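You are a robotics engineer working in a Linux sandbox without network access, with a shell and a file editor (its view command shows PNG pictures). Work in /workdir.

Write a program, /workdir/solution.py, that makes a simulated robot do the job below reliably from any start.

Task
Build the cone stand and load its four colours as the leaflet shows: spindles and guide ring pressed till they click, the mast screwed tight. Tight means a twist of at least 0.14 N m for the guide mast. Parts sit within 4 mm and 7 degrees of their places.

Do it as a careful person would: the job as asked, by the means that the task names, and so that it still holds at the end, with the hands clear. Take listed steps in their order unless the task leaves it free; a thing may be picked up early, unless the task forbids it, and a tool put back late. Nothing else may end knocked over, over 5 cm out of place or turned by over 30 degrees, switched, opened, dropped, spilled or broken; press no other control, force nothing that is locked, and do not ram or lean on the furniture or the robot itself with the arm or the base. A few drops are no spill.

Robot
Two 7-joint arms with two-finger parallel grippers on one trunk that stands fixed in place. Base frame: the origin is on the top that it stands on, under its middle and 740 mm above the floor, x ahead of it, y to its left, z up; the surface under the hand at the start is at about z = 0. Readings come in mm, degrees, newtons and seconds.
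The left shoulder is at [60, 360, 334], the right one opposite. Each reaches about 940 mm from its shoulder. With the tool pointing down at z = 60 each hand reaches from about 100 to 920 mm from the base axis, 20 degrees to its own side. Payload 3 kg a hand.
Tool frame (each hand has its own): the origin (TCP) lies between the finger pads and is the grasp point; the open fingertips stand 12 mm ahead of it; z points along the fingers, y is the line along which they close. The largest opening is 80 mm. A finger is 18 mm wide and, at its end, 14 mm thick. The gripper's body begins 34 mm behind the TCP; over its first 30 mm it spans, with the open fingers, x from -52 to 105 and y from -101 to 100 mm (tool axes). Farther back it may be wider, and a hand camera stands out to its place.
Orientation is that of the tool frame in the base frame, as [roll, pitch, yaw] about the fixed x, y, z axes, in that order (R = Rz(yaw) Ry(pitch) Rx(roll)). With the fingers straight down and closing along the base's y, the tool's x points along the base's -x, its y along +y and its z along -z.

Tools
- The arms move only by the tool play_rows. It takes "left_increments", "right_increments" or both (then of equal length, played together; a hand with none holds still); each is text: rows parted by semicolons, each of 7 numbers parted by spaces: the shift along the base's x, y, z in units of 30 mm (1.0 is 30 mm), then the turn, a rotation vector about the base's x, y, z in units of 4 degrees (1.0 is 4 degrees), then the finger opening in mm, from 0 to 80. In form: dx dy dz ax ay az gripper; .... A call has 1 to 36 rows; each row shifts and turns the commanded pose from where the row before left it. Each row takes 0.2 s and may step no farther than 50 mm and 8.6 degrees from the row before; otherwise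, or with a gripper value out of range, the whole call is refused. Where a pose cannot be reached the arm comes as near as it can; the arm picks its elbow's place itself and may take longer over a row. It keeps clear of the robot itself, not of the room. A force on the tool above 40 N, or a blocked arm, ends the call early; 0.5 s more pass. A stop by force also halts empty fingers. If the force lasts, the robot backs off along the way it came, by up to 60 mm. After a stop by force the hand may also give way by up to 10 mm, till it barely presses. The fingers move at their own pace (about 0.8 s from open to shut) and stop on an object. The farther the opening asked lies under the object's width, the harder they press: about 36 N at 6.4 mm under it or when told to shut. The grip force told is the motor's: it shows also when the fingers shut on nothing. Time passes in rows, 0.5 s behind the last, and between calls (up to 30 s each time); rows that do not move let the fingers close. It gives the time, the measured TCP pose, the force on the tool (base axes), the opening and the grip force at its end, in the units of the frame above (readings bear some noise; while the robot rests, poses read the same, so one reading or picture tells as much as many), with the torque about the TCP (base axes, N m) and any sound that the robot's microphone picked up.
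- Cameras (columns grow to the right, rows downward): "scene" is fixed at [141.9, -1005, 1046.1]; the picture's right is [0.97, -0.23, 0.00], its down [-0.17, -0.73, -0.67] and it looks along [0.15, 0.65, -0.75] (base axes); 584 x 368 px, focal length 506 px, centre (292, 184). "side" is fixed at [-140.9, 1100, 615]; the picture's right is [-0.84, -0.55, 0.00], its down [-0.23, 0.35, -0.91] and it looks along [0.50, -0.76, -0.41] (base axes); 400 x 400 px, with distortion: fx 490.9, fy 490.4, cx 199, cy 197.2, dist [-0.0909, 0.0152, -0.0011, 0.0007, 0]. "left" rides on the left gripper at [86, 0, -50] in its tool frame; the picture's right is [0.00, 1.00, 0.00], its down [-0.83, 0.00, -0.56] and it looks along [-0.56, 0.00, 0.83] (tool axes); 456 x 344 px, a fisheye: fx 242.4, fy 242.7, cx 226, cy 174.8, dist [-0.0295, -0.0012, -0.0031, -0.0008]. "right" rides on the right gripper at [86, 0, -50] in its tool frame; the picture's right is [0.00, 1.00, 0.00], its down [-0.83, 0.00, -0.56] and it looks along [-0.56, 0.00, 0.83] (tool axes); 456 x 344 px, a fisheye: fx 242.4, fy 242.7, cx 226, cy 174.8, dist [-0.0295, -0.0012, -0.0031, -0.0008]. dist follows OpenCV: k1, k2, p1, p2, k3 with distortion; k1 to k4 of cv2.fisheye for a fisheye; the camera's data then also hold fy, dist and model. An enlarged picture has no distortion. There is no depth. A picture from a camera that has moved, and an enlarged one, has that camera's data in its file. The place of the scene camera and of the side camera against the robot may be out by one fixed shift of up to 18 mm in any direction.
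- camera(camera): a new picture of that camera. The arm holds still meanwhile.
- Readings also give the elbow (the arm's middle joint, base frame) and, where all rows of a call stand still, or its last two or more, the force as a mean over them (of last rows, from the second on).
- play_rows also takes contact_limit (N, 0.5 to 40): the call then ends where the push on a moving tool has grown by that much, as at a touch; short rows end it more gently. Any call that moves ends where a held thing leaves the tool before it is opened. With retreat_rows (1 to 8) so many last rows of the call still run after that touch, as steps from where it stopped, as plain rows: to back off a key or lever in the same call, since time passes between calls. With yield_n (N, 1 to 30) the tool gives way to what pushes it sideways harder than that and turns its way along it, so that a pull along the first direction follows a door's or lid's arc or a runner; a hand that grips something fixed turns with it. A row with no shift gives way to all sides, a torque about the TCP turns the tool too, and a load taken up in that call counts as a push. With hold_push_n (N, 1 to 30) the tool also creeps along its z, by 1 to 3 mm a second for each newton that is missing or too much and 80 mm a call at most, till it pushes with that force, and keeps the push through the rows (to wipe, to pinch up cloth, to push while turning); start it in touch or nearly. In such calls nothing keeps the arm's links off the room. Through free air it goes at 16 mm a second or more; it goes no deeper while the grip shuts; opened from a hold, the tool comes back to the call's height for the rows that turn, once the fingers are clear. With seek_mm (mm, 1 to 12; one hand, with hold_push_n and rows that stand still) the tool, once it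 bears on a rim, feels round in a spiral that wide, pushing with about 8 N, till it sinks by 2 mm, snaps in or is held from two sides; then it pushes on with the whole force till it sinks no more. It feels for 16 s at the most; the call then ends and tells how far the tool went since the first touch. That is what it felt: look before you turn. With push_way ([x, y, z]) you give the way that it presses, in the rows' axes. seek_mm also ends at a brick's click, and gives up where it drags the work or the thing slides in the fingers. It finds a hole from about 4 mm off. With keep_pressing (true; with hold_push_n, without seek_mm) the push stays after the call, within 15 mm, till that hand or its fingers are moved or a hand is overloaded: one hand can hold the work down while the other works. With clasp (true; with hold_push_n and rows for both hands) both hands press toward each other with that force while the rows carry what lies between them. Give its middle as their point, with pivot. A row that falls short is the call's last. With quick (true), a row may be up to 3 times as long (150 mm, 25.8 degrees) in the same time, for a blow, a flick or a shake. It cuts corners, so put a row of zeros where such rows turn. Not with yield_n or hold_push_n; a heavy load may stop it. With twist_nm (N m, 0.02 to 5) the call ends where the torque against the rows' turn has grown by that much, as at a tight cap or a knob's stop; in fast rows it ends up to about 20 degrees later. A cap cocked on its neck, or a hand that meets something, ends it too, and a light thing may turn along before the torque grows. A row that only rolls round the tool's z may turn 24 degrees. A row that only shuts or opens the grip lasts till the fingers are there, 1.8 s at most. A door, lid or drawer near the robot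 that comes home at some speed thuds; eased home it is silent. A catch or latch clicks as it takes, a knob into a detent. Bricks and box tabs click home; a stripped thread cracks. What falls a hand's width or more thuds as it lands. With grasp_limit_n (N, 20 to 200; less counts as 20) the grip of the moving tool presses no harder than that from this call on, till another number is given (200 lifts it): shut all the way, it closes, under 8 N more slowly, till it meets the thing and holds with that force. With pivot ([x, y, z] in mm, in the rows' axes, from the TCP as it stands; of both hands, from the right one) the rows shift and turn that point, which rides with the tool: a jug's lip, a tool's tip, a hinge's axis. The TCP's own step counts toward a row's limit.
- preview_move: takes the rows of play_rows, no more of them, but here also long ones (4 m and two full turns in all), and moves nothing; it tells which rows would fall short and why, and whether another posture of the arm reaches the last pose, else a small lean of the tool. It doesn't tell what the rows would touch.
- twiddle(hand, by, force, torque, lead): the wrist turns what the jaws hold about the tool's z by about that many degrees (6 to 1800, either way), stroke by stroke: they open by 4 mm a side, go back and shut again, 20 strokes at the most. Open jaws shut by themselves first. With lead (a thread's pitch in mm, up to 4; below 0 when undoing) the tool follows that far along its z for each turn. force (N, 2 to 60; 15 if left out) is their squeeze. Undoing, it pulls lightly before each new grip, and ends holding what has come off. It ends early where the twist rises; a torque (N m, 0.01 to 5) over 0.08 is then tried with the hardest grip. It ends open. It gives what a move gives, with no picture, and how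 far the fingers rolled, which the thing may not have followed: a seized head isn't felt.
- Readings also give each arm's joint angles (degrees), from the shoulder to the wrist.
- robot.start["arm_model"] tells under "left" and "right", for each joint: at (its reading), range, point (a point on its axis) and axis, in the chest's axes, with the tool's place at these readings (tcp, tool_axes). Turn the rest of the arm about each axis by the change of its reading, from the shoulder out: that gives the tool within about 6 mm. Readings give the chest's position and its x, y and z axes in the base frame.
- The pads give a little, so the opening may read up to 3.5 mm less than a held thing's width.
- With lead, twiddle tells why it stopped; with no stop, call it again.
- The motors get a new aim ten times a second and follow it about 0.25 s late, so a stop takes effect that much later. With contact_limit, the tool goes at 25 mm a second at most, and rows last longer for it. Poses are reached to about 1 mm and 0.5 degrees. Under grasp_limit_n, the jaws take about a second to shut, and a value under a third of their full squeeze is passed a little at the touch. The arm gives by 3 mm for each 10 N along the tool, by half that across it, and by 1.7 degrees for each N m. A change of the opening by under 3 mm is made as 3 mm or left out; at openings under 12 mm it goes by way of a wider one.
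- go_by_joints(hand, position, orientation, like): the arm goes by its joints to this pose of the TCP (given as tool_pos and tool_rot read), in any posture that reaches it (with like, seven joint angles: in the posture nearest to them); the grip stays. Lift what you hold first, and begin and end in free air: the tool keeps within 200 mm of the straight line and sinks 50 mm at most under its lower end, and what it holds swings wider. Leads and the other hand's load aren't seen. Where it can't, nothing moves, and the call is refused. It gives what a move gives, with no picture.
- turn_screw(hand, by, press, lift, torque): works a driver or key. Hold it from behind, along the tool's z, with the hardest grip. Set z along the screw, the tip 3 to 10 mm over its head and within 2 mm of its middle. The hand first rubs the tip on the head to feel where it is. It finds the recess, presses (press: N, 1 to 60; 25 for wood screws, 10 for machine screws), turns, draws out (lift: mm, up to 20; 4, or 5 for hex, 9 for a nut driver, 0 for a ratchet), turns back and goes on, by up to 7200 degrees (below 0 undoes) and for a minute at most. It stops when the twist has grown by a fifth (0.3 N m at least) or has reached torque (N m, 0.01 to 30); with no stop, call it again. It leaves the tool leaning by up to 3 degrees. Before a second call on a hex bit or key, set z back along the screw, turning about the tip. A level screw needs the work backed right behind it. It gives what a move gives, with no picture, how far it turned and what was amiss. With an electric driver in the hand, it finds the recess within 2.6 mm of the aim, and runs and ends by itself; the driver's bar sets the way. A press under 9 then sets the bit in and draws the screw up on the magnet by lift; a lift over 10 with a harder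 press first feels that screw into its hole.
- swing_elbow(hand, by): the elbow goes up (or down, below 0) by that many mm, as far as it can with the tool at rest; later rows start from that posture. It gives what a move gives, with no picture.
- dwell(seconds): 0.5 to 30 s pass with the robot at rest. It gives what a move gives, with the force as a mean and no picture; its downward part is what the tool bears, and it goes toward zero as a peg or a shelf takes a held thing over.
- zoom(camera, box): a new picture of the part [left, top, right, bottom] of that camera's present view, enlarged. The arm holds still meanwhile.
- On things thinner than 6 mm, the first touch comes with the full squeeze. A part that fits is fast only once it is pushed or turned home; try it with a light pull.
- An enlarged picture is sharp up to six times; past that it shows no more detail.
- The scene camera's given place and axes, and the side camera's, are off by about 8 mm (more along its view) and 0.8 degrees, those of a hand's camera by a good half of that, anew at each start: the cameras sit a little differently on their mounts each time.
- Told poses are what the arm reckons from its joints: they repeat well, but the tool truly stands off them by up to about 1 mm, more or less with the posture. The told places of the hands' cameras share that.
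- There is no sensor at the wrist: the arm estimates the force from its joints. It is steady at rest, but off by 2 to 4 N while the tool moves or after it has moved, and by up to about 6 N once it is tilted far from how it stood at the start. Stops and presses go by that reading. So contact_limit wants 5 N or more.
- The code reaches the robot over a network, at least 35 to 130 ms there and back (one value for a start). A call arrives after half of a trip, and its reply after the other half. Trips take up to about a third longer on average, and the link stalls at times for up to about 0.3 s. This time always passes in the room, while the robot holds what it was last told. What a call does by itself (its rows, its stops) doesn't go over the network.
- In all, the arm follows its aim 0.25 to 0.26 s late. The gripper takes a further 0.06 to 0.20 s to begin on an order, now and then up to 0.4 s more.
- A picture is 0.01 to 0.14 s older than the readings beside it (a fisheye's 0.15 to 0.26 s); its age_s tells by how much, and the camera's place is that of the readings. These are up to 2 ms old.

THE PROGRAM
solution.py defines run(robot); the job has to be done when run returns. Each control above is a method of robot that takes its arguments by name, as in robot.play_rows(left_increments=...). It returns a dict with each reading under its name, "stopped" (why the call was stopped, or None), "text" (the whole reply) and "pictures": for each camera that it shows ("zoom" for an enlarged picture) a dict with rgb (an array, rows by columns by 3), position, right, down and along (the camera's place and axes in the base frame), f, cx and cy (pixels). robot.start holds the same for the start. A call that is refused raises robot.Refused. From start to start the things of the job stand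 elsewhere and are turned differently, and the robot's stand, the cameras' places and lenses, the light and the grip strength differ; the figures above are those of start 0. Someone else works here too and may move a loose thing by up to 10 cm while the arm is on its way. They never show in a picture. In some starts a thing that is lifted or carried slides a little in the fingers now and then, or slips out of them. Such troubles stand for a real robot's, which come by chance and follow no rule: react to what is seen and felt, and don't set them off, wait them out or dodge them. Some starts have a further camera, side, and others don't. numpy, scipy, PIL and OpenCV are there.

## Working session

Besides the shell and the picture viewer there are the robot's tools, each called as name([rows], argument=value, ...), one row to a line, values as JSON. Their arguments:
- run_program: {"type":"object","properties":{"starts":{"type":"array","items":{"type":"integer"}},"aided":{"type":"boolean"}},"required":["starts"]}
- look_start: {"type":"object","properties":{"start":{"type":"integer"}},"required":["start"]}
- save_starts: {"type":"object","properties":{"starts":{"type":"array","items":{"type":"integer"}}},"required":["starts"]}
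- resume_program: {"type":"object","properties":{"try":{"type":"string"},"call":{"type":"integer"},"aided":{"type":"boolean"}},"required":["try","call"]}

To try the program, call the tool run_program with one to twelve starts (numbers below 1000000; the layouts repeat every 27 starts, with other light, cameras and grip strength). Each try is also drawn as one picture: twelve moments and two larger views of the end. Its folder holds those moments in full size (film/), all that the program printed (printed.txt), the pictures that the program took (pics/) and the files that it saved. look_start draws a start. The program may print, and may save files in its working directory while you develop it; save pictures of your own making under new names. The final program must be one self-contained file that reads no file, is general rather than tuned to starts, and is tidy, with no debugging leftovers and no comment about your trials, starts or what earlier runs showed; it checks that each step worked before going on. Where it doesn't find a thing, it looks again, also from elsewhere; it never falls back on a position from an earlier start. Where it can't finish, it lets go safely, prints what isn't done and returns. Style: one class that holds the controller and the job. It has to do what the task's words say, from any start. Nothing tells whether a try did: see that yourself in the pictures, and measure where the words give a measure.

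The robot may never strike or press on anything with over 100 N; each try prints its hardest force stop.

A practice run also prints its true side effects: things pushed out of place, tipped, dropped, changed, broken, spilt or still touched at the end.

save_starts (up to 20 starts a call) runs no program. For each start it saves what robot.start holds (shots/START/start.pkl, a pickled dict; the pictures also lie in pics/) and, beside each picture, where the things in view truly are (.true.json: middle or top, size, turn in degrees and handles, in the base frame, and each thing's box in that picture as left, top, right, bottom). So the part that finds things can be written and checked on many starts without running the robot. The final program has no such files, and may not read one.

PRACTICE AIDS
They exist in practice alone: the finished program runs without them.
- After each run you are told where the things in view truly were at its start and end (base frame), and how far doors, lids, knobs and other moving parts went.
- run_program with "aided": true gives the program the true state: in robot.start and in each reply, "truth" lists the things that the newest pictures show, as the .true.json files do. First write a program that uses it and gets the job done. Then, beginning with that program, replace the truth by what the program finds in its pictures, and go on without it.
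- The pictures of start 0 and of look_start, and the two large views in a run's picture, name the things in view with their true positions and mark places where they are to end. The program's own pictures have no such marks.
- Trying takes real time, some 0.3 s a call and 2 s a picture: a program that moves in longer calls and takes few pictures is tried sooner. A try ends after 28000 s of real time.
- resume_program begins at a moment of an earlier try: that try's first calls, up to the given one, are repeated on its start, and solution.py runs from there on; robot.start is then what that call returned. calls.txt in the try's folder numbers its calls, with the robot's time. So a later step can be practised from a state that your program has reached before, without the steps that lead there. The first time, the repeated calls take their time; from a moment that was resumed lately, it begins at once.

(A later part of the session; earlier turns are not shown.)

```bash
cd /workdir; ls; ls dev runs; wc -l src/*.py
```

```text
__pycache__
dev
pics
runs
shots
solution.py
src
start0
dev:
a.png
am.py
b.png
col.py
col2.py
collect_body.py
drop.py
ed.py
exp1.py
exp_body.py
exp_pad.py
geo.py
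good_029.py
hooks.py
kin.py
lg.sh
lib0.py
m0.png
m1.png
m2.png
mk.sh
mont.py
off.py
pins_only.py
reach.py
src_v1
sv.py
t1.py
t10.py
t11.py
t12.py
t13.py
t14.py
t15.py
t16.py
t17.py
t18.py
t19.py
t2.py
t20.py
t21.py
t22.py
t23.py
t24.py
t25.py
t26.py
t27.py
t28.py
t29.py
t3.py
t30.py
t31.py
t32.py
t33.py
t34.py
t35.py
t4.py
t5.py
t6.py
t7.py
t8.py
t9.py
tab.py
tr.py

runs:
003_start0
004_start0
005_start0
006_start0
007_start0
008_start0
009_start0
010_start0
011_start0
012_start0
013_start0
014_start1
014_start6
015_start1
015_start6
016_start1
017_start1
018_start1
019_start1
019_start2
019_start3
019_start4
020_start0
020_start4
021_start1
021_start10
021_start3
021_start4
021_start5
021_start7
021_start8
021_start9
022_start11
022_start12
022_start13
022_start3
022_start4
022_start9
023_start14
023_start15
023_start16
023_start17
023_start18
023_start19
023_start20
023_start21
023_start22
023_start23
024_start14
025_start14
025_start16
025_start18
025_start24
025_start25
025_start9
026_start9
027_start36
027_start41
027_start43
027_start45
027_start51
027_start52
027_start53
027_start54
028_start53
029_start55
029_start56
029_start57
029_start58
029_start59
029_start60
029_start61
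029_start63
029_start80
029_start81
030_start100
030_start101
030_start102
030_start103
030_start104
030_start105
030_start106
030_start107
030_start108
030_start109
030_start110
030_start111
031_start103
031_start112
031_start113
031_start114
031_start115
031_start116
031_start117
031_start118
031_start119
031_start58
032_start1
032_start2
032_start5
032_start6
032_start7
032_start8
   165 src/00_head.py
   267 src/10_arm.py
   231 src/20_move.py
   312 src/30_see.py
   397 src/40_find.py
   202 src/50_plan.py
   360 src/60_job.py
  1934 total
```

```bash
cd /workdir; cat src/50_plan.py src/60_job.py
```

```text
    # ------------------------------------------------------------------ choosing grips and placings

    def grip_pose(self, thing, grip):
        """The pose of a grip (heading, lean, height along the part, opening)."""
        pose = np.array([0, 0, 0, grip.heading, grip.lean], float)
        pose[:3] = thing.foot + grip.along * thing.axis - self.axes(pose) @ PINCH
        return self.off_ground(pose, grip.opening)

    def fingertips(self, pose, opening):
        corners = [[x, side * y, 12] for x in (-9, 9) for side in (-1, 1) for y in (0, opening / 2, opening / 2 + 14)]
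        return pose[:3] + corners @ self.axes(pose).T

    def off_ground(self, pose, opening):
        """The pose, raised till the fingertips are clear of the table and the slabs."""
        tips = self.fingertips(pose, opening)
        return self.raised(pose, max(0, self.ground(tips) + 2.2 - tips[:, 2].min()))

    def hover_height(self, thing, pose):
        """The height over a grip from which the part is looked at."""
        spheres = self.placed(thing.kind, thing.foot, thing.axis)
        return max((spheres[:, 2] + spheres[:, 3]).max() + 38, 120, pose[2] + 50)

    def way_out(self, hand, thing, pose):
        """The change of pose for each mm that a hand rises from a grip: straight up, but away from its arm's base."""
        outward = (pose[:3] - self.arms[hand].foot)[:2]
        cramped = thing.place is None and np.linalg.norm(outward) < 200
        return np.array([*(0.6 * cramped * self.unit(outward)), 1, 0, 0])

    def holding(self, thing, along, place, axes):
        """How a part lies in the tool frame once the fingers have centred it."""
        axis = self.unit(thing.axis @ axes * [1, 0, 1])
        foot = (thing.foot + along * thing.axis - place) @ axes * [1, 0, 1] - along * axis
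        return SimpleNamespace(thing=thing, foot=foot, axis=axis, spoke=thing.spoke @ axes)

    @staticmethod
    def carried(held, place, axes):
        """The foot and axis of a held part in the base frame."""
        return place + axes @ held.foot, axes @ held.axis

    @staticmethod
    def lean_for(held, place):
        """The hand's lean at which a held part has the tilt that a place asks for."""
        slant = np.degrees(np.arctan2(held.axis[0], -held.axis[2]))
        return slant - np.sign(slant) * place.tilt

    def held_pose(self, held, place, heading, foot):
        """The pose that brings a held part's foot to a point; the ring's spokes go square to the plate."""
        pose = np.array([0, 0, 0, heading, self.lean_for(held, place)])
        if held.thing.kind == "ring":
            pose[3] += self.wrap(self.slabs["plate"][2] - self.bearing(self.axes(pose) @ held.spoke), 45)
        pose[:3] = foot - self.axes(pose) @ held.foot
        return pose

    def place_poses(self, held, place, heading):
        """The pose over a place and the one at which the part is let go."""
        last = self.held_pose(held, place, heading, self.at(place, place.home))
        over = self.raised(last, place.entry - place.home + 32)
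        if held.thing.kind == "pad" and place is held.thing.goal:
            last[2] = PAD_RELEASE
        return over, self.off_ground(last, PARTS[held.thing.kind]["opening"])

    def suits(self, held, place):
        """Whether a part can be put in a place as it lies in the fingers."""
        only_stood_up = not place.tilt and (place is not held.thing.goal or held.thing.kind in PIN_IN_BLOCK)
        return abs(self.lean_for(held, place)) <= (65 if only_stood_up else 45)

    def finishes(self, held):
        """Whether a part can also be made fast as it lies in the fingers. The mast is turned about the tool's axis."""
        lean = abs(self.lean_for(held, held.thing.goal))
        if held.thing.kind == "mast":
            return lean <= 3 and abs(held.foot[0]) < 8 and 140 < held.foot[2] < 169
        return lean <= 45

    def free_spots(self, hand, thing, near, room):
        """Points of the table with this much room round them, in easy reach of a hand, the best first."""
        spheres, spots = np.vstack([self.slab_spheres(), self.standing([thing])]), []
        for point in itertools.product(range(240, 541, 50), range(-575, 576, 50)):
            gap = (np.linalg.norm(spheres[:, :2] - point, axis=1) - spheres[:, 3]).min()
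            if gap > room and 330 < self.apart(point, self.arms[hand].foot) < 620 and self.apart(point, near) > 50:
                spots.append((max(0, room + 70 - gap) + 0.1 * self.apart(point, near), point))
        return [np.array([*point, 0.0]) for _, point in sorted(spots)]

    def lying_places(self, hand, held, near, spheres):
        """Places to lay a part, each with a heading, from which it can be taken at the slant that stands it up."""
        part = PARTS[held.thing.kind]
        (height, tilt), half = part["lying"], part["outline"][-1][1] / 2
        for spot in self.free_spots(hand, held.thing, near, half + 20):
            for heading in range(0, 360, 60):
                outward = -self.yawed(heading)[:, 0]
                again = np.array([*(spot + (part["grips"][0] - half) * outward)[:2], height + 12, heading, 42.0])
                if self.cost(hand, held.thing, self.raised(again, 100), again, spheres, part["opening"])[0] < 15:
                    place = self.new_place("table", (spot - half * outward)[:2], height + 60, height, tilt)
                    yield place, [heading + 180 * (held.axis[0] > 0)]

    def destinations(self, hand, held, near, spheres):
        """Groups of places, each with the hand's headings: the part's seat, places to stand it, places to lay it."""
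        thing = held.thing
        yield [(thing.goal, self.slabs["plate"][2] + np.arange(0, 360, 45 if thing.kind == "ring" else 15))]
        if thing.kind in PIN_IN_BLOCK:
            yield [(self.slot(thing.kind, hole), self.slabs["block"][2] + np.arange(0, 360, 30))
                   for hole in self.empty_holes("block")]
        else:
            yield [(self.new_place("table", spot[:2], 45, 0), np.arange(0, 360, 30))
                   for spot in self.free_spots(hand, thing, near, 105 if thing.kind == "ring" else 65)[:4]]
        if PARTS[thing.kind]["lying"]:
            yield itertools.islice(self.lying_places(hand, held, near, spheres), 8)

    def cost(self, hand, thing, over, last, spheres, opening):
        """What speaks against going straight down from one pose to another, and the joint angles at the first."""
        poses = self.between(hand, over, last, (1, 0.75, 0.4, 0), False)
        gap, below = self.sweep(hand, poses[:1], None, spheres, opening)
        if gap > 1:
            more, angles = self.sweep(hand, poses[1:], below, spheres, opening)
            gap = min(gap, more)
        if gap <= 1:
            return np.inf, None
        column = self.arms[self.other(hand)].foot
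        crowding = max(0, 280 - self.apart(last, column)) * (1.0 if abs(last[1]) > abs(column[1]) else 0.4)
        repeats = sum(12 + 25 * (abs(self.wrap(last[3] - old[3])) < 25) for used, old in thing.tried
                      if used == hand and self.apart(last, old) < 40)
        strain = max(self.strain(hand, below), self.strain(hand, angles))
        return 2 * max(0, 15 - gap) + strain + max(0, abs(last[4]) - 45) + crowding + repeats, angles

    def placings(self, hand, held, near, spheres):
        """The ways (cost, place, heading, pose over the place) to put a held part down, the best first."""
        for rank, group in enumerate(self.destinations(hand, held, near, spheres)):
            ways, detours = [], rank or not self.finishes(held)
            for place, headings in group:
                for heading in headings if self.suits(held, place) else ():
                    over, last = self.place_poses(held, place, heading)
                    cost = self.cost(hand, held.thing, over, last, spheres, PARTS[held.thing.kind]["opening"])[0]
                    if cost < np.inf:
                        ways.append((DETOUR * detours + cost, place, heading, over))
            yield from sorted(ways, key=lambda way: way[0])[:6]

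    def ways_to_grip(self, thing):
        """The headings, heights along a part and openings that may do for it, each with what speaks against it."""
        part, tilt = PARTS[thing.kind], self.tilt(thing.axis)
        first = self.bearing(thing.axis) if tilt else 0 if thing.place is None else self.slabs[thing.place.slab][2]
        for turn in range(0, 360, 15):
            skew = np.sin(np.radians(tilt)) * abs(self.wrap(turn, 180))
            for rank, along in enumerate(part["grips"] if tilt else part["grips"][:1]) if skew < 46 else ():
                yield first + turn, along, part["opening"] + 10 * (skew > 31), skew + 10 * rank
                if skew < 16 and thing.place is None:
                    yield first + turn, along, 2 * self.radius(thing.kind, along) + 9, skew + 10 * rank + 15

    def grips(self, hand, thing, lean, spheres):
        """The grips with which a hand at this lean can close on a part and has room to square it, the best first."""
        own, found = self.placed(thing.kind, thing.foot, thing.axis), []
        near = spheres[np.linalg.norm(spheres[:, :3] - thing.foot, axis=1) < 330]
        for heading, along, opening, dislike in self.ways_to_grip(thing):
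            grip = SimpleNamespace(hand=hand, heading=heading, lean=lean, along=along, opening=min(opening, 80))
            pose = self.grip_pose(thing, grip)
            grip.way = self.way_out(hand, thing, pose)
            if ((thing.foot + along * thing.axis)[2] < self.fingertips(pose, 0)[:, 2].min() + 2
                    or any(self.hand_gap(pose + up * grip.way, own, grip.opening) < 1 for up in (0, 15, 35))
                    or self.hand_gap(pose, near, grip.opening) < 1):
                continue
            grip.over = pose + (self.hover_height(thing, pose) - pose[2]) * grip.way
            grip.held = self.holding(thing, along, pose[:3], self.axes(pose))
            turned = self.placed(thing.kind, *self.carried(grip.held, pose[:3], self.axes(pose)))
            if min(self.gap(turned, near), self.gap((turned + own) / 2, near)) < min(0, self.gap(own, near)) - 3:
                continue
            if lean > 40 and self.solve(hand, grip.over) is None:
                grip.over, dislike = pose + 50 * grip.way, dislike + 10
            cost, grip.angles = self.cost(hand, thing, grip.over, pose, spheres, grip.opening)
            grip.cost = cost + dislike
            found.append(grip)
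        return sorted((grip for grip in found if grip.cost < np.inf), key=lambda grip: grip.cost)

    def choose_grip(self, thing):
        """The grip with which a part can best be taken up and brought to its seat, or else nearer to that."""
        upright, least, best, placings = self.tilt(thing.axis) == 0, np.inf, None, {}
        scenes = {hand: self.surroundings(hand, [thing], self.parked_angles(self.other(hand), thing.foot))
                  for hand in HANDS}
        starts = [((0.4 * abs(lean) + 0.01 * lean ** 2 if upright else 0.1 * (42 - lean)) + 4 * (lean < 0)
                   + 6 * (self.arms[hand].facing is not None), hand, lean)
                  for hand in HANDS for lean in (0, 12, 22, 32, 42, -12, -22)]
        for prior, hand, lean in sorted(starts):
            for grip in self.grips(hand, thing, lean, scenes[hand])[:4 if upright else 10] if prior < least else ():
                key = (hand, grip.along, round(self.lean_for(grip.held, thing.goal) / 5))
                if prior + grip.cost < least and key not in placings:
                    placings[key] = list(itertools.islice(self.placings(hand, grip.held, thing.foot, scenes[hand]), 2))
                for cost, _, _, target in placings.get(key, ()):
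                    if prior + grip.cost + cost < least and all(
                            self.route(hand, grip.over, grip.angles, goal, scenes[hand], load)[0] is not None
                            for goal, load in ((self.home(hand), None), (target, self.load(grip.held)))):
                        least, best = prior + grip.cost + cost, grip
        if best is None:
            self.forget(thing, self.middle(thing.kind, thing.foot, thing.axis))
            raise self.Trouble("no hand can get at the %s" % thing.name)
        return best

    def choose_placing(self, hand, to_seat=True):
        """The place, the heading and the pose over it for the part that a hand holds."""
        held, pose, spheres = self.arms[hand].held, self.pose(hand), self.surroundings(hand)
        for _, place, heading, over in self.placings(hand, held, pose, spheres):
            if ((to_seat or place is not held.thing.goal)
                    and self.route(hand, pose, self.joints(hand), over, spheres, self.load(held))[0] is not None):
                return place, heading, over
        raise self.Trouble("there is nowhere to put the %s" % held.thing.name)

    # ------------------------------------------------------------------ taking parts up

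    def holder(self, thing):
        return next((hand for hand in HANDS if self.arms[hand].held and self.arms[hand].held.thing is thing), None)

    def held_foot(self, hand):
        return self.carried(self.arms[hand].held, *self.measured(hand))[0]

    def fit_spokes(self, view, ring):
        """The way of one of the ring's spokes, from its eight eyes, and how well they fit."""
        frame = self.frame_along(ring.axis)
        eyes = np.vstack([self.circle(self.yawed(angle) @ [EYE_CIRCLE, 0, EYE_TOP], radius, 12)
                          for angle in range(0, 360, 45) for radius in (2, 5)])
        edges = np.c_[ring.foot + eyes[:, :3] @ frame.T, eyes[:, 3:] @ frame.T]
        _, turned, score = self.match([(view, edges[self.in_sight(view, edges[:, :3])])], ring.foot,
                                      [*self.level_freedoms(1.5), [0, 0, 0, *(24 * ring.axis)]])
        return turned @ frame[:, 0], score

    def look_closely(self, hand, thing):
        """Measures a part that the hand hovers over."""
        part = PARTS[thing.kind]
        middle = self.middle(thing.kind, thing.foot, thing.axis)
        view = self.look(hand, middle, part["frame"])
        tilt = self.tilt(thing.axis)
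        freedoms = self.level_freedoms(12, 8 * (tilt > 30)) + self.tips(thing.axis, 6) * (0 < tilt <= 30)
        foot, axis, score = self.recognise([view], thing, thing.foot, thing.axis, freedoms)
        if score < 0.9 * part["sure"]:
            self.forget(thing, middle)
            raise self.Trouble("the %s is not where it was" % thing.name)
        thing.foot, thing.axis = foot, axis
        if thing.kind == "ring":
            thing.spoke, score = self.fit_spokes(view, thing)
            if score < 0.4:
                raise self.Trouble("the ring's spokes are not clear")

    def approach(self, thing):
        """Brings a hand over a part, following it if it has been moved. Returns the grip and its pose."""
        for _ in range(4):
            grip, expected = self.choose_grip(thing), thing.foot
< truncated lines 242-273 >
...to the %s" % (hand, thing.name))
        self.set_opening(hand, part["squeeze"])
        self.call("dwell", seconds=0.7)
        if thing.kind != "pad" and abs(self.state[hand + "_width"] + 1 - 2 * self.radius(thing.kind, grip.along)) > 6:
            self.set_opening(hand, grip.opening)
            self.doubt(thing, "the fingers missed the %s" % thing.name)
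        self.arms[hand].held = self.holding(thing, grip.along, *self.measured(hand))
        self.forget(thing, pose[:3])
        return grip

    def lose(self, hand):
        """Notes that the part has left the hand."""
        arm = self.arms[hand]
        thing, arm.held = arm.held.thing, None
        self.forget(thing, self.measured(hand)[0])
        raise self.Trouble("the %s slipped out of the %s hand" % (thing.name, hand))

    def check_grip(self, hand):
        """Makes sure that the fingers still have their part: by their opening or, for the soft pad, by sight."""
        held = self.arms[hand].held
        if held is not None and held.thing.kind == "pad":
            self.check_hold(hand)
        elif held is not None and self.call("dwell", seconds=1.0)[hand + "_width"] < 4:
            self.lose(hand)

    def check_hold(self, hand):
        """Looks at how the part lies in the fingers now."""
        held = self.arms[hand].held
        thing, (foot, axis) = held.thing, self.carried(held, *self.measured(hand))
        view = self.look(hand, self.middle(thing.kind, foot, axis), PARTS[thing.kind]["frame"] + 12)
        if view.opening < 4:
            self.lose(hand)
        place, axes = view.tool
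        closing, pinch = axes[:, 1], place + axes @ PINCH
        aside = [*(2 * closing), 0, 0, 0]
        foot, axis, _ = self.fit_part([view], thing, foot, axis, [aside, [0, 0, 30, 0, 0, 0]], reluctance=0.06)
        slides = [[*(8 * axis), 0, 0, 0], [*(5 * np.cross(closing, axis)), 0, 0, 0], [0, 0, 0, *(16 * closing)], aside]
        foot, axis, score = self.fit_part([view], thing, foot, axis, slides, pinch, reluctance=0.06)
        if thing.kind == "pad" and self.state[hand + "_grasp_force"] < PAD_GRIP:
            if score < 0.45 or (pinch - self.middle("pad", foot, axis))[2] > 14:
                self.lose(hand)
        if score < 0.4:
            if thing.kind != "pad":
                self.check_grip(hand)
            raise self.Trouble("it is not clear how the %s lies in the fingers" % thing.name)
        held.foot, held.axis = (foot - place) @ axes, axis @ axes

    # ------------------------------------------------------------------ putting parts down

    def present(self, hand, to_seat=True):
        """Brings the held part over a place and measures both. Returns the place and the heading."""
        held = self.arms[hand].held
        for _ in range(4):
            place, heading, over = self.choose_placing(hand, to_seat)
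            held.thing.tried.append((hand, over))
            self.travel(hand, over)
            self.refresh(self.look(hand))
            self.check_hold(hand)
            now = self.place_poses(held, place, heading)[0]
            if self.suits(held, place) and self.apart(now, over) < 10 and abs(now[4] - over[4]) < 6:
                return place, heading
        raise self.Trouble("the %s could not be brought over its place" % held.thing.name)

    def sight_pin(self, hand, place):
        """Measures a held pin's tip and its hole in one picture, if the camera can take in both. Returns the hole."""
        held, hole = self.arms[hand].held, self.at(place, place.entry)
        foot, axis = self.carried(held, *self.measured(hand))
        view = self.look(hand, (foot + hole) / 2 + 8 * UP, 26)
        if not self.in_sight(view, hole):
            return hole
        tip, _, score = self.fit_part([view], held.thing, foot, axis, self.level_freedoms(3), least_shown=0.15,
                                      reluctance=0.15)
        if score < 0.3:
            raise self.Trouble("the %s's tip is not clear" % held.thing.name)
        held.foot = (tip - view.tool[0]) @ view.tool[1]
        seen, score = self.fit_hole(view, hole, 4)
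        return seen if score > GOOD_FIT else hole

    def nudge(self, hand, shift, count=1, **options):
        return self.rows(hand, [(np.asarray(shift, float) / count, np.zeros(3))] * count, **options)

    def lower(self, hand, place, heading, foot):
        """Lowers the held part straight down till its foot is at a point or it touches. Returns what is left."""
        self.descend(hand, self.held_pose(self.arms[hand].held, place, heading, foot), 10)
        return self.held_foot(hand)[2] - foot[2]

    def touch_off(self, hand, place, heading):
        """Learns how low a held pin hangs by setting it down beside its hole, where it does not hide that."""
        held, spheres = self.arms[hand].held, self.standing()
        points = [self.at(place, place.entry) - self.yawed(heading + turn) @ [12, 0, 0] for turn in (0, 50, -50, 180)]
        beside = max(points, key=lambda point: min(
            10, self.hand_gap(self.held_pose(held, place, heading, point), spheres, self.state[hand + "_width"])))
        if self.lower(hand, place, heading, beside + 8 * UP) < 2:
            self.nudge(hand, -19 * UP, 12, contact_limit=7)
        error = self.held_foot(hand)[2] - beside[2]
        if not -9 < error < 14:
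            raise self.Trouble("the %s did not touch down where it should" % held.thing.name)
        held.foot = held.foot - error * UP @ self.measured(hand)[1]
        self.nudge(hand, 4 * UP)

    def enter_hole(self, hand, place, heading):
        """Sets a pin's tip into its hole, dabbing round the point where that is seen if need be."""
        if self.pose(hand)[4] > END_ON_LEAN:
            self.touch_off(hand, place, heading)
        hole, name = self.sight_pin(hand, place), self.arms[hand].held.thing.name
        if self.lower(hand, place, heading, hole + 3 * UP) > 2:
            raise self.Trouble("the %s touched down early" % name)
        for offset in np.vstack([self.circle(np.zeros(3), *ring) for ring in DAB_RINGS])[:, :3]:
            for _ in range(2):
                miss = (hole + offset - self.held_foot(hand)) * [1, 1, 0]
                if np.linalg.norm(miss) > 0.6:
                    self.nudge(hand, miss)
            self.nudge(hand, (hole - self.held_foot(hand) - 4.5 * UP) * UP, 7, contact_limit=6)
            if self.held_foot(hand)[2] < hole[2] - 2.5:
                return
            self.nudge(hand, 3 * UP)
        raise self.Trouble("the %s did not find its hole" % name)

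    def set_down(self, hand, place, heading):
        """Sets the held part into its hole, over its pin or onto the table."""
        held = self.arms[hand].held
        if held.thing.kind in PIN_IN_BLOCK and place.slab != "table":
            self.enter_hole(hand, place, heading)
            self.nudge(hand, (max(place.home + 1, place.entry - 8) - self.held_foot(hand)[2]) * UP, 5, contact_limit=6)
        elif held.thing.kind == "ring" and place.slab != "table":
            self.lower(hand, place, heading, self.at(place, place.entry - 4))
        else:
            last = self.place_poses(held, place, heading)[1]
            if self.lower(hand, place, heading, self.carried(held, last[:3], self.axes(last))[0] - UP) > 13:
                raise self.Trouble("the %s did not go down to its place" % held.thing.name)

    def press_home(self, hand):
        """Pushes the held part down till it clicks."""
        thing = self.arms[hand].held.thing
        seeking = dict(seek_mm=4) if thing.kind == "ring" else {}
        for force in (22, 30, 30):
            text = self.rest(hand, 8, hold_push_n=force, push_way=[0, 0, -1], **seeking)["text"]
            thing.fast = any(sound in text.partition("heard")[2] for sound in ("snap", "click"))
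            if thing.fast:
                return
        if self.held_foot(hand)[2] > thing.goal.entry - 5:
            raise self.Trouble("the %s did not go onto its seat" % thing.name)

    def tighten(self, hand):
        """Screws the held mast in till the twist tells that it is tight; the fingers end open."""
        arm, mast = self.arms[hand], self.arms[hand].held.thing
        knob = mast.goal.home + PARTS["mast"]["grips"][0] + PINCH[2] + 2
        for turn in (360, 1800, 1800, 1800):
            reply = self.call("twiddle", hand=hand, by=turn, force=15, lead=MAST_PITCH, torque=MAST_TWIST)
            arm.aim, arm.opening = self.measured(hand), reply[hand + "_width"]
            mast.fast = "rose to the torque" in reply["text"]
            if mast.fast:
                return
            if abs(knob - arm.aim[0][2]) > 3:
                self.nudge(hand, (knob - arm.aim[0][2]) * UP, 4, contact_limit=8)

    def let_go(self, hand, place):
        """Opens the fingers round a part that is in its place and lifts the hand off it."""
        arm = self.arms[hand]
        thing, (foot, axis) = arm.held.thing, self.carried(arm.held, *self.measured(hand))
        arm.held = None
        if place.slab == "table":
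            thing.foot, thing.axis = np.array([*foot[:2], place.home]), axis if place.tilt else UP
        else:
            self.put(thing, place)
        self.set_opening(hand, PARTS[thing.kind]["opening"])
        pose = self.pose(hand)
        self.leg(hand, self.raised(pose, max(self.hover_height(thing, pose), 135) - pose[2]), speed=15.0)

    def check_seat(self, hand, thing):
        """Looks whether a part is on its seat and home."""
        seat = thing.goal
        view = self.look(hand, self.middle(thing.kind, thing.foot, UP), PARTS[thing.kind]["frame"] + 8)
        foot, _, score = self.fit_part([view], thing, self.at(seat, seat.home + 3), UP, self.level_freedoms(3, lift=12),
                                       reluctance=0.04)
        if score < 0.4:
            self.forget(thing, foot)
            raise self.Trouble("the %s is not on its seat" % thing.name)
        home = foot[2] < seat.home + 3
        thing.done = {"mast": home and thing.fast, "pad": True, "cone": home}.get(thing.kind, home or thing.fast)
        if not thing.done:
            thing.foot[2] = max(foot[2], seat.home)
            raise self.Trouble("the %s is not home" % thing.name)

    # ------------------------------------------------------------------ the job

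    def advance(self, thing):
        """Takes a part from wherever it is onto its seat, or else to a place from which that can be done."""
        hand, place = self.holder(thing), None
        if hand is None:
            if thing.foot is None:
                self.search(thing)
                if thing.place is thing.goal and thing.kind in ("pad", "cone"):
                    return self.check_seat(next(hand for hand in HANDS if self.arms[hand].facing is None), thing)
            start, grip = thing.place, self.grasp(thing)
            hand = grip.hand
            if start is thing.goal and thing.kind != "cone":
                place = start
            else:
                rise = 45 + (0 if start is None else start.entry - start.home)
                self.leg(hand, self.pose(hand) + rise * grip.way, speed=14.0)
        if place is None:
            self.check_hold(hand)
            place, heading = self.present(hand)
            self.set_down(hand, place, heading)
        final = place is thing.goal and self.finishes(self.arms[hand].held)
        if final and thing.kind == "mast":
            self.tighten(hand)
        elif final and thing.kind in ("spindle", "ring"):
            self.press_home(hand)
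        self.let_go(hand, place)
        if final:
            self.check_seat(hand, thing)

    def back_off(self):
        """Lifts the working hand, with whatever it holds, clear of the work."""
        for hand in HANDS:
            arm, pose = self.arms[hand], self.pose(hand)
            low = pose[2] if arm.held is None else min(pose[2], self.held_foot(hand)[2])
            if arm.facing is None and low < 200:
                with contextlib.suppress(self.Trouble):
                    self.glide(hand, self.raised(pose, max(CARRY_FLOOR - low, 0) + 20), contact_limit=20)
            elif arm.facing is None:
                self.straighten(hand)

    def persist(self, step, *arguments, until=lambda: True):
        """Does a step till it has worked, backing off each time that it fails."""
        for _ in range(MAX_ATTEMPTS):
            try:
                step(*arguments)
                if until():
                    return
            except self.Trouble as trouble:
                print("Trying again:", trouble)
                self.back_off()
        raise self.Stuck("too many attempts at one step")

    def assign_seats(self):
        """Gives each part its seat on the plate, the cones as the leaflet shows."""
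        for kind, part in PARTS.items():
            things = [thing for thing in self.things if thing.kind == kind]
            if kind == "cone":
                things.sort(key=lambda cone: self.colour_plan.index(cone.tint))
            for thing, point in zip(things, CORNERS if len(things) > 1 else [(0.0, 0.0)]):
                thing.goal = self.new_place("plate", point, part["entry"], part["home"])

    def build(self):
        """Finds everything, then fits the mast, the spindles, the pads, the cones and the ring, in that order."""
        self.persist(self.survey)
        self.assign_seats()
        for hand in reversed(HANDS):
            self.persist(self.calibrate, hand)
        self.review()
        for thing in self.things:
            if thing.foot is None:
                self.persist(self.search, thing)
        kinds = list(PARTS)
        for thing in sorted(self.things, key=lambda thing: (kinds.index(thing.kind), *np.negative(thing.goal.point))):
            self.persist(self.advance, thing, until=lambda: thing.done)

    def clear_hand(self, hand):
        """Puts down what a hand may still hold and takes it away from the work."""
        arm = self.arms[hand]
        if arm.held is not None:
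            with contextlib.suppress(self.Trouble):
                place, heading = self.present(hand, to_seat=False)
                self.set_down(hand, place, heading)
                self.let_go(hand, place)
        if arm.held is not None:
            pose = self.pose(hand)
            self.glide(hand, self.raised(pose, 14 - pose[2]), contact_limit=8)
            arm.held = None
            self.set_opening(hand, 80)
        if arm.facing is None:
            self.withdraw(hand)

    def run(self):
        try:
            self.build()
        except self.Stuck as reason:
            print("Stopping:", reason)
        for hand in HANDS:
            with contextlib.suppress(self.Trouble):
                self.clear_hand(hand)
        undone = [thing.name for thing in self.things if not thing.done]
        print("Not done: " + ", ".join(undone) if undone else "The cone stand is built and loaded.")


def run(robot):
    ConeStand(robot).run()
```

```bash
cd /workdir; cat src/*.py > solution.py; cat dev/lg.sh; cat dev/off.py; cat dev/hooks.py; cat dev/drop.py
```

```text
# usage: lg.sh run from to
awk -v a=${2:-0} -v b=${3:-9999} '$1+0>=a && $1+0<=b && $1 ~ /^[0-9]+$/' /workdir/runs/$1*/log.txt | grep -v "  slab " | sed -e 's/; the commanded pose.*//' -e 's/play_rows //' -e 's/stopped in row [0-9]* ([a-z]* hand)://' -e 's/the force on the tool changed by as much as was asked/TOUCH/' -e 's/  */ /g' | cut -c1-${W:-210}
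import sys,pickle,glob,numpy as np,cv2,time
from types import SimpleNamespace
from scipy.spatial.transform import Rotation
def build():
    src=''.join(open(f).read() for f in sorted(glob.glob('/workdir/src/*.py')))
    G={'__name__':'sol'}; exec(compile(src,'sol','exec'),G); return G
G=build()
def make(start):
    class Refused(Exception): pass
    return G['ConeStand'](SimpleNamespace(start=start,Refused=Refused))
def mkview(c,hand,pic,tool,width=80):
    c.state[hand+'_tool_pos']=tool[0]; c.state[hand+'_tool_rot']=Rotation.from_matrix(tool[1]).as_euler('xyz',degrees=True); c.state[hand+'_width']=width
    return c.view(hand,pic)
def draw(c,v,edges,k=1.0,im=None,col=(0,255,0)):
    if im is None:
        im=cv2.resize(np.ascontiguousarray(v.lens['rgb'][:,:,::-1]),None,fx=k,fy=k,interpolation=cv2.INTER_CUBIC); im=(255*(im/255.)**0.65).astype(np.uint8)
    for u in c.project(v,edges[:,:3]):
        if np.abs(u).max()<2000: cv2.circle(im,tuple(((u+.5)*k*16-8).astype(int)),12,col,-1,cv2.LINE_AA,4)
    return im
def grid(ims,cols,out):
    H=max(i.shape[0] for i in ims); W=max(i.shape[1] for i in ims)
    ims=[cv2.copyMakeBorder(i,0,H-i.shape[0],0,W-i.shape[1],0) for i in ims]
    while len(ims)%cols: ims.append(ims[0]*0)
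    cv2.imwrite(out,np.vstack([np.hstack(ims[r:r+cols]) for r in range(0,len(ims),cols)]))
UP=np.array([0,0,1.])
def loadrun(r):
    r=sorted(glob.glob('/workdir/runs/%s*'%r))[0]
    d=pickle.load(open(r+'/data.pkl','rb')); return d
def upgrade(c,s):
    """old snapshots -> new API"""
    slabs={'table':np.zeros(3),'plate':s['plate'],'block':s['block'],'sheet':s['sheet']}; c.slabs=slabs
    for i,t in enumerate(s['things']):
        P=G['PARTS'][t.kind]; t.tried=[]; t.lost_at=None
        t.goal=c.new_place('plate',tuple(map(float,t.seat)) if t.seat is not None else (G['CORNERS'][(i-1)%4] if t.kind not in('mast','ring') else (0.,0.)),P['entry'],P['home'])
        t.place=t.goal if t.seat is not None else (c.slot(t.kind,(float(t.slot),0.)) if t.slot is not None else None)
    s['slabs']=slabs
def restore(d,e,c=None):
    import copy
    c=c or make(d['start']); s=copy.deepcopy(e['snap']); h=e['hand']
    if 'slabs' not in s: upgrade(c,s)
    c.things,c.slabs=s['things'],s['slabs']
    for a in c.arms.values(): a.held=None
    for k,j in e.get('joints',{}).items(): c.state[k+'_joint angles']=j; c.arms[k].facing=e['facing'][k]
    c.arms[h].held=s['held']; c.arms[h].camera_error=s['err']; c.arms[h].white=s['white']; c.arms[h].exposure=s.get('exposure',1.0)
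    return c,mkview(c,h,e['pic'],e['tool'],e['width'])
def at(d,n): return [e for e in d['views'] if e['n']==n][0]
np.set_printoptions(precision=2,suppress=True,linewidth=160)


# ======== development hooks ========
import pickle as _pk, traceback as _tb, time as _time, copy as _copy
np.set_printoptions(precision=1, suppress=True, linewidth=200)
_CALLS = []; _LOG = []; _VIEWS = []; _N = [0]; _FITS = []
def _log(*a):
    _LOG.append('%3d ' % _N[0] + ' '.join(str(x) for x in a))
_call = ConeStand.call
def _call2(self, name, **k):
    _N[0] += 1
    r = _call(self, name, **k)
    t = r['text']
    extra = [l for l in t.split('\n') if any(w in l for w in ('heard', 'stopped', 'out of reach', 'went since', 'rolled', 'fall'))]
    h = k.get('hand') or ('left' if 'left_increments' in k else 'right')
    S = self.state
    _CALLS.append("%d %s %s t=%.1f %s F%s w%.1f g%.1f %s" % (_N[0], name, h, S["t"], np.array(S[h + "_tool_pos"]), S[h + "_contact_force"], S[h + "_width"], S[h + "_grasp_force"], {a: b for a, b in k.items() if "incr" not in a and a not in ("hand", "like")}))
    if extra or name == 'twiddle':
        _log('  !', name, h, 't=%.0f' % r['t'], np.array(r[h + '_tool_pos']), 'F', r[h + '_contact_force'], 'T', r[h + '_wrist_torque'], 'w', r[h + '_width'], r[h + '_grasp_force'], ' | '.join(extra)[:330])
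    return r
ConeStand.call = _call2
_look = ConeStand.look
def _look2(self, hand, point=None, radius=None):
    v = _look(self, hand, point, radius)
    held = self.arms[hand].held
    _VIEWS.append(dict(n=_N[0], hand=hand, pic=v.lens, tool=v.tool, width=v.opening, truth=self.state.get('truth'), tag=_tb.extract_stack()[-2].name,
                       joints={h: self.joints(h) for h in HANDS}, facing={h: self.arms[h].facing for h in HANDS},
                       snap=_copy.deepcopy(dict(things=self.things, slabs=self.slabs, held=held,
                                               err=self.arms[hand].camera_error, white=self.arms[hand].white, exposure=self.arms[hand].exposure))))
    return v
ConeStand.look = _look2
_TN = {'mast': 'guide mast', 'spindle': 'cone spindle', 'pad': 'felt pad', 'cone': 'embroidery cone', 'ring': 'guide ring'}
def _true(self, thing, foot, axis):
    T = [t for t in (self.state.get('truth') or []) if _TN[thing.kind] in t['name']]
    if not T or foot is None: return ''
    mid = self.middle(thing.kind, foot, axis)
    t = min(T, key=lambda t: np.linalg.norm(mid - t['centre']))
    return 'true-est %s tilt %s/%.0f' % (t['centre'] - mid, t['tilt'], self.tilt(axis))
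def _wrap(name, after=None):
    f = getattr(ConeStand, name)
    def g(self, *a, **k):
        try:
            r = f(self, *a, **k)
        except (ConeStand.Trouble, ConeStand.Stuck) as e:
            if not getattr(e, 'seen', 0): e.seen = 1; _log('TROUBLE', name, e, '' if not _FITS else 'fit %.2f' % _FITS[-1][2])
            raise
        if after: after(self, r, *a, **k)
        return r
    setattr(ConeStand, name, g)
_wrap('fit_part', lambda s, r, *a, **k: _FITS.append(r))
_wrap('survey', lambda s, r: _log('survey', s.slabs['plate'], s.slabs['block'], s.slabs['sheet'], s.colour_plan, [t.name for t in s.things if t.foot is None]))
_wrap('calibrate', lambda s, r, h: _log('cal', h, s.arms[h].camera_error, s.slabs['plate']))
_wrap('choose_grip', lambda s, r, t: _log('GRIP', t.name, t.foot, '' if t.axis[2] == 1 else np.round(t.axis, 2).tolist(), r.hand, '%.0f %.0f %.0f c%.0f' % (r.heading, r.lean, r.along, r.cost), 't=%.0f' % s.state['t']))
_wrap('choose_placing', lambda s, r, *a, **k: _log('  to', r[0].slab, np.array(r[0].point), r[0].tilt, r[2][3:]))
_wrap('look_closely', lambda s, r, h, t: _log('  close', t.foot, '%.2f' % _FITS[-1][2], _true(s, t, t.foot, t.axis)))
_wrap('grasp', lambda s, r, t, *a, **k: _log('  picked', s.state[r.hand + '_width'], s.state[r.hand + '_grasp_force']))
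_wrap('press_home', lambda s, r, h, *a, **k: _log('  pressed', s.held_foot(h)))
_wrap('touch_off', lambda s, r, h, *a, **k: _log('  touched off', s.arms[h].held.foot))
_wrap('set_down', lambda s, r, h, *a, **k: _log('  set down', s.held_foot(h)))
_wrap('sight_pin', lambda s, r, h, p: _log('  pin hole', r - s.at(p, p.entry), 'tip %.2f' % _FITS[-1][2], s.arms[h].held.foot))
def _gl(s, r, h, goal, *a, **k):
    d = s.pose(h) - goal; d[3] = s.wrap(d[3])
    if np.abs(d).max() > 2 and not r['stopped']: _log('  off pose', h, d, s.state[h + '_contact_force'], s.joints(h))
_wrap('glide', _gl)
_wrap('review', lambda s, r: _log('review', s.slabs['block'], s.things[0].foot))
_wrap('advance'); _wrap('lose'); _wrap('present'); _wrap('persist')
_wrap('search', lambda s, r, t: _log('  FOUND', t.name, t.foot, np.round(t.axis, 2).tolist(), t.place and t.place.slab, '%.2f' % _FITS[-1][2], _true(s, t, t.foot, t.axis)))
_wrap('move_slab', lambda s, r, n, p: _log('  slab', n, p) if s.colour_plan else None)
_wrap('find_standing', lambda s, r, v, ts: _log('  refound', r, [(t.name[0], t.foot) for t in ts]) if ts and s.things[0].goal else None)
def _nh(s, r, h):
    held = s.arms[h].held
    _log('  hold', held.thing.kind, held.foot, '%.1f' % np.degrees(np.arctan2(held.axis[0], -held.axis[2])), '%.2f' % _FITS[-1][2], _true(s, held.thing, *s.carried(held, *s.measured(h))), 'w', s.state[h + '_width'], s.state[h + '_grasp_force'])
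_wrap('check_hold', _nh)
_wrap('check_seat', lambda s, r, h, t: _log('  seat fit', _FITS[-1][0] - t.foot, '%.2f' % _FITS[-1][2], _true(s, t, t.foot, t.axis)))
def run(robot):
    c = ConeStand(robot); t0 = _time.process_time(); t1 = _time.time()
    try:
        c.run()
    except Exception:
        _log(_tb.format_exc()); print(_tb.format_exc()[-200:])
    _log('cpu', _time.process_time() - t0, 'real', _time.time() - t1, 't', c.state['t'])
    open('log.txt', 'w').write('\n'.join(_LOG) + '\n')
    open("all.txt", "w").write("\n".join(_CALLS))
    _pk.dump(dict(views=_VIEWS, start={k: v for k, v in robot.start.items()}), open('data.pkl', 'wb'))


# ---- dev only: lets go of things on purpose in mid-carry, to practise the recovery
_rng = np.random.default_rng(int(_time.time() * 1000) % 100000)
_DROP = {}
_leg = ConeStand.leg
def _leg2(self, hand, goal, swing=False, speed=40.0):
    arm = self.arms[hand]
    if swing and arm.held is not None and _DROP.get(id(arm.held.thing), 0) < _PLAN.get(arm.held.thing.kind, 0) and _rng.random() < _CHANCE[arm.held.thing.kind]:
        _DROP[id(arm.held.thing)] = _DROP.get(id(arm.held.thing), 0) + 1
        mid = self.between(hand, self.pose(hand), goal, [_rng.uniform(0.05, 1)], True)[0]
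        _leg(self, hand, mid, True, speed)
        _log('DROP', arm.held.thing.name, self.held_foot(hand))
        self.set_opening(hand, 80); self.call('dwell', seconds=1.0)
        self.lose(hand)
    return _leg(self, hand, goal, swing, speed)
ConeStand.leg = _leg2
_PLAN = dict(mast=1, spindle=1, pad=1, cone=1, ring=1); _CHANCE = dict(mast=0.6, spindle=0.5, pad=0.3, cone=0.4, ring=0.6)
_persist = ConeStand.persist
def _persist2(self, step, *a, **k):
    try:
        return _persist(self, step, *a, **k)
    except ConeStand.Stuck as e:
        if step.__name__ == 'g' and a and hasattr(a[0], 'kind'):
            _log('GAVE UP', a[0].name, e); raise
        raise
ConeStand.persist = _persist2
```

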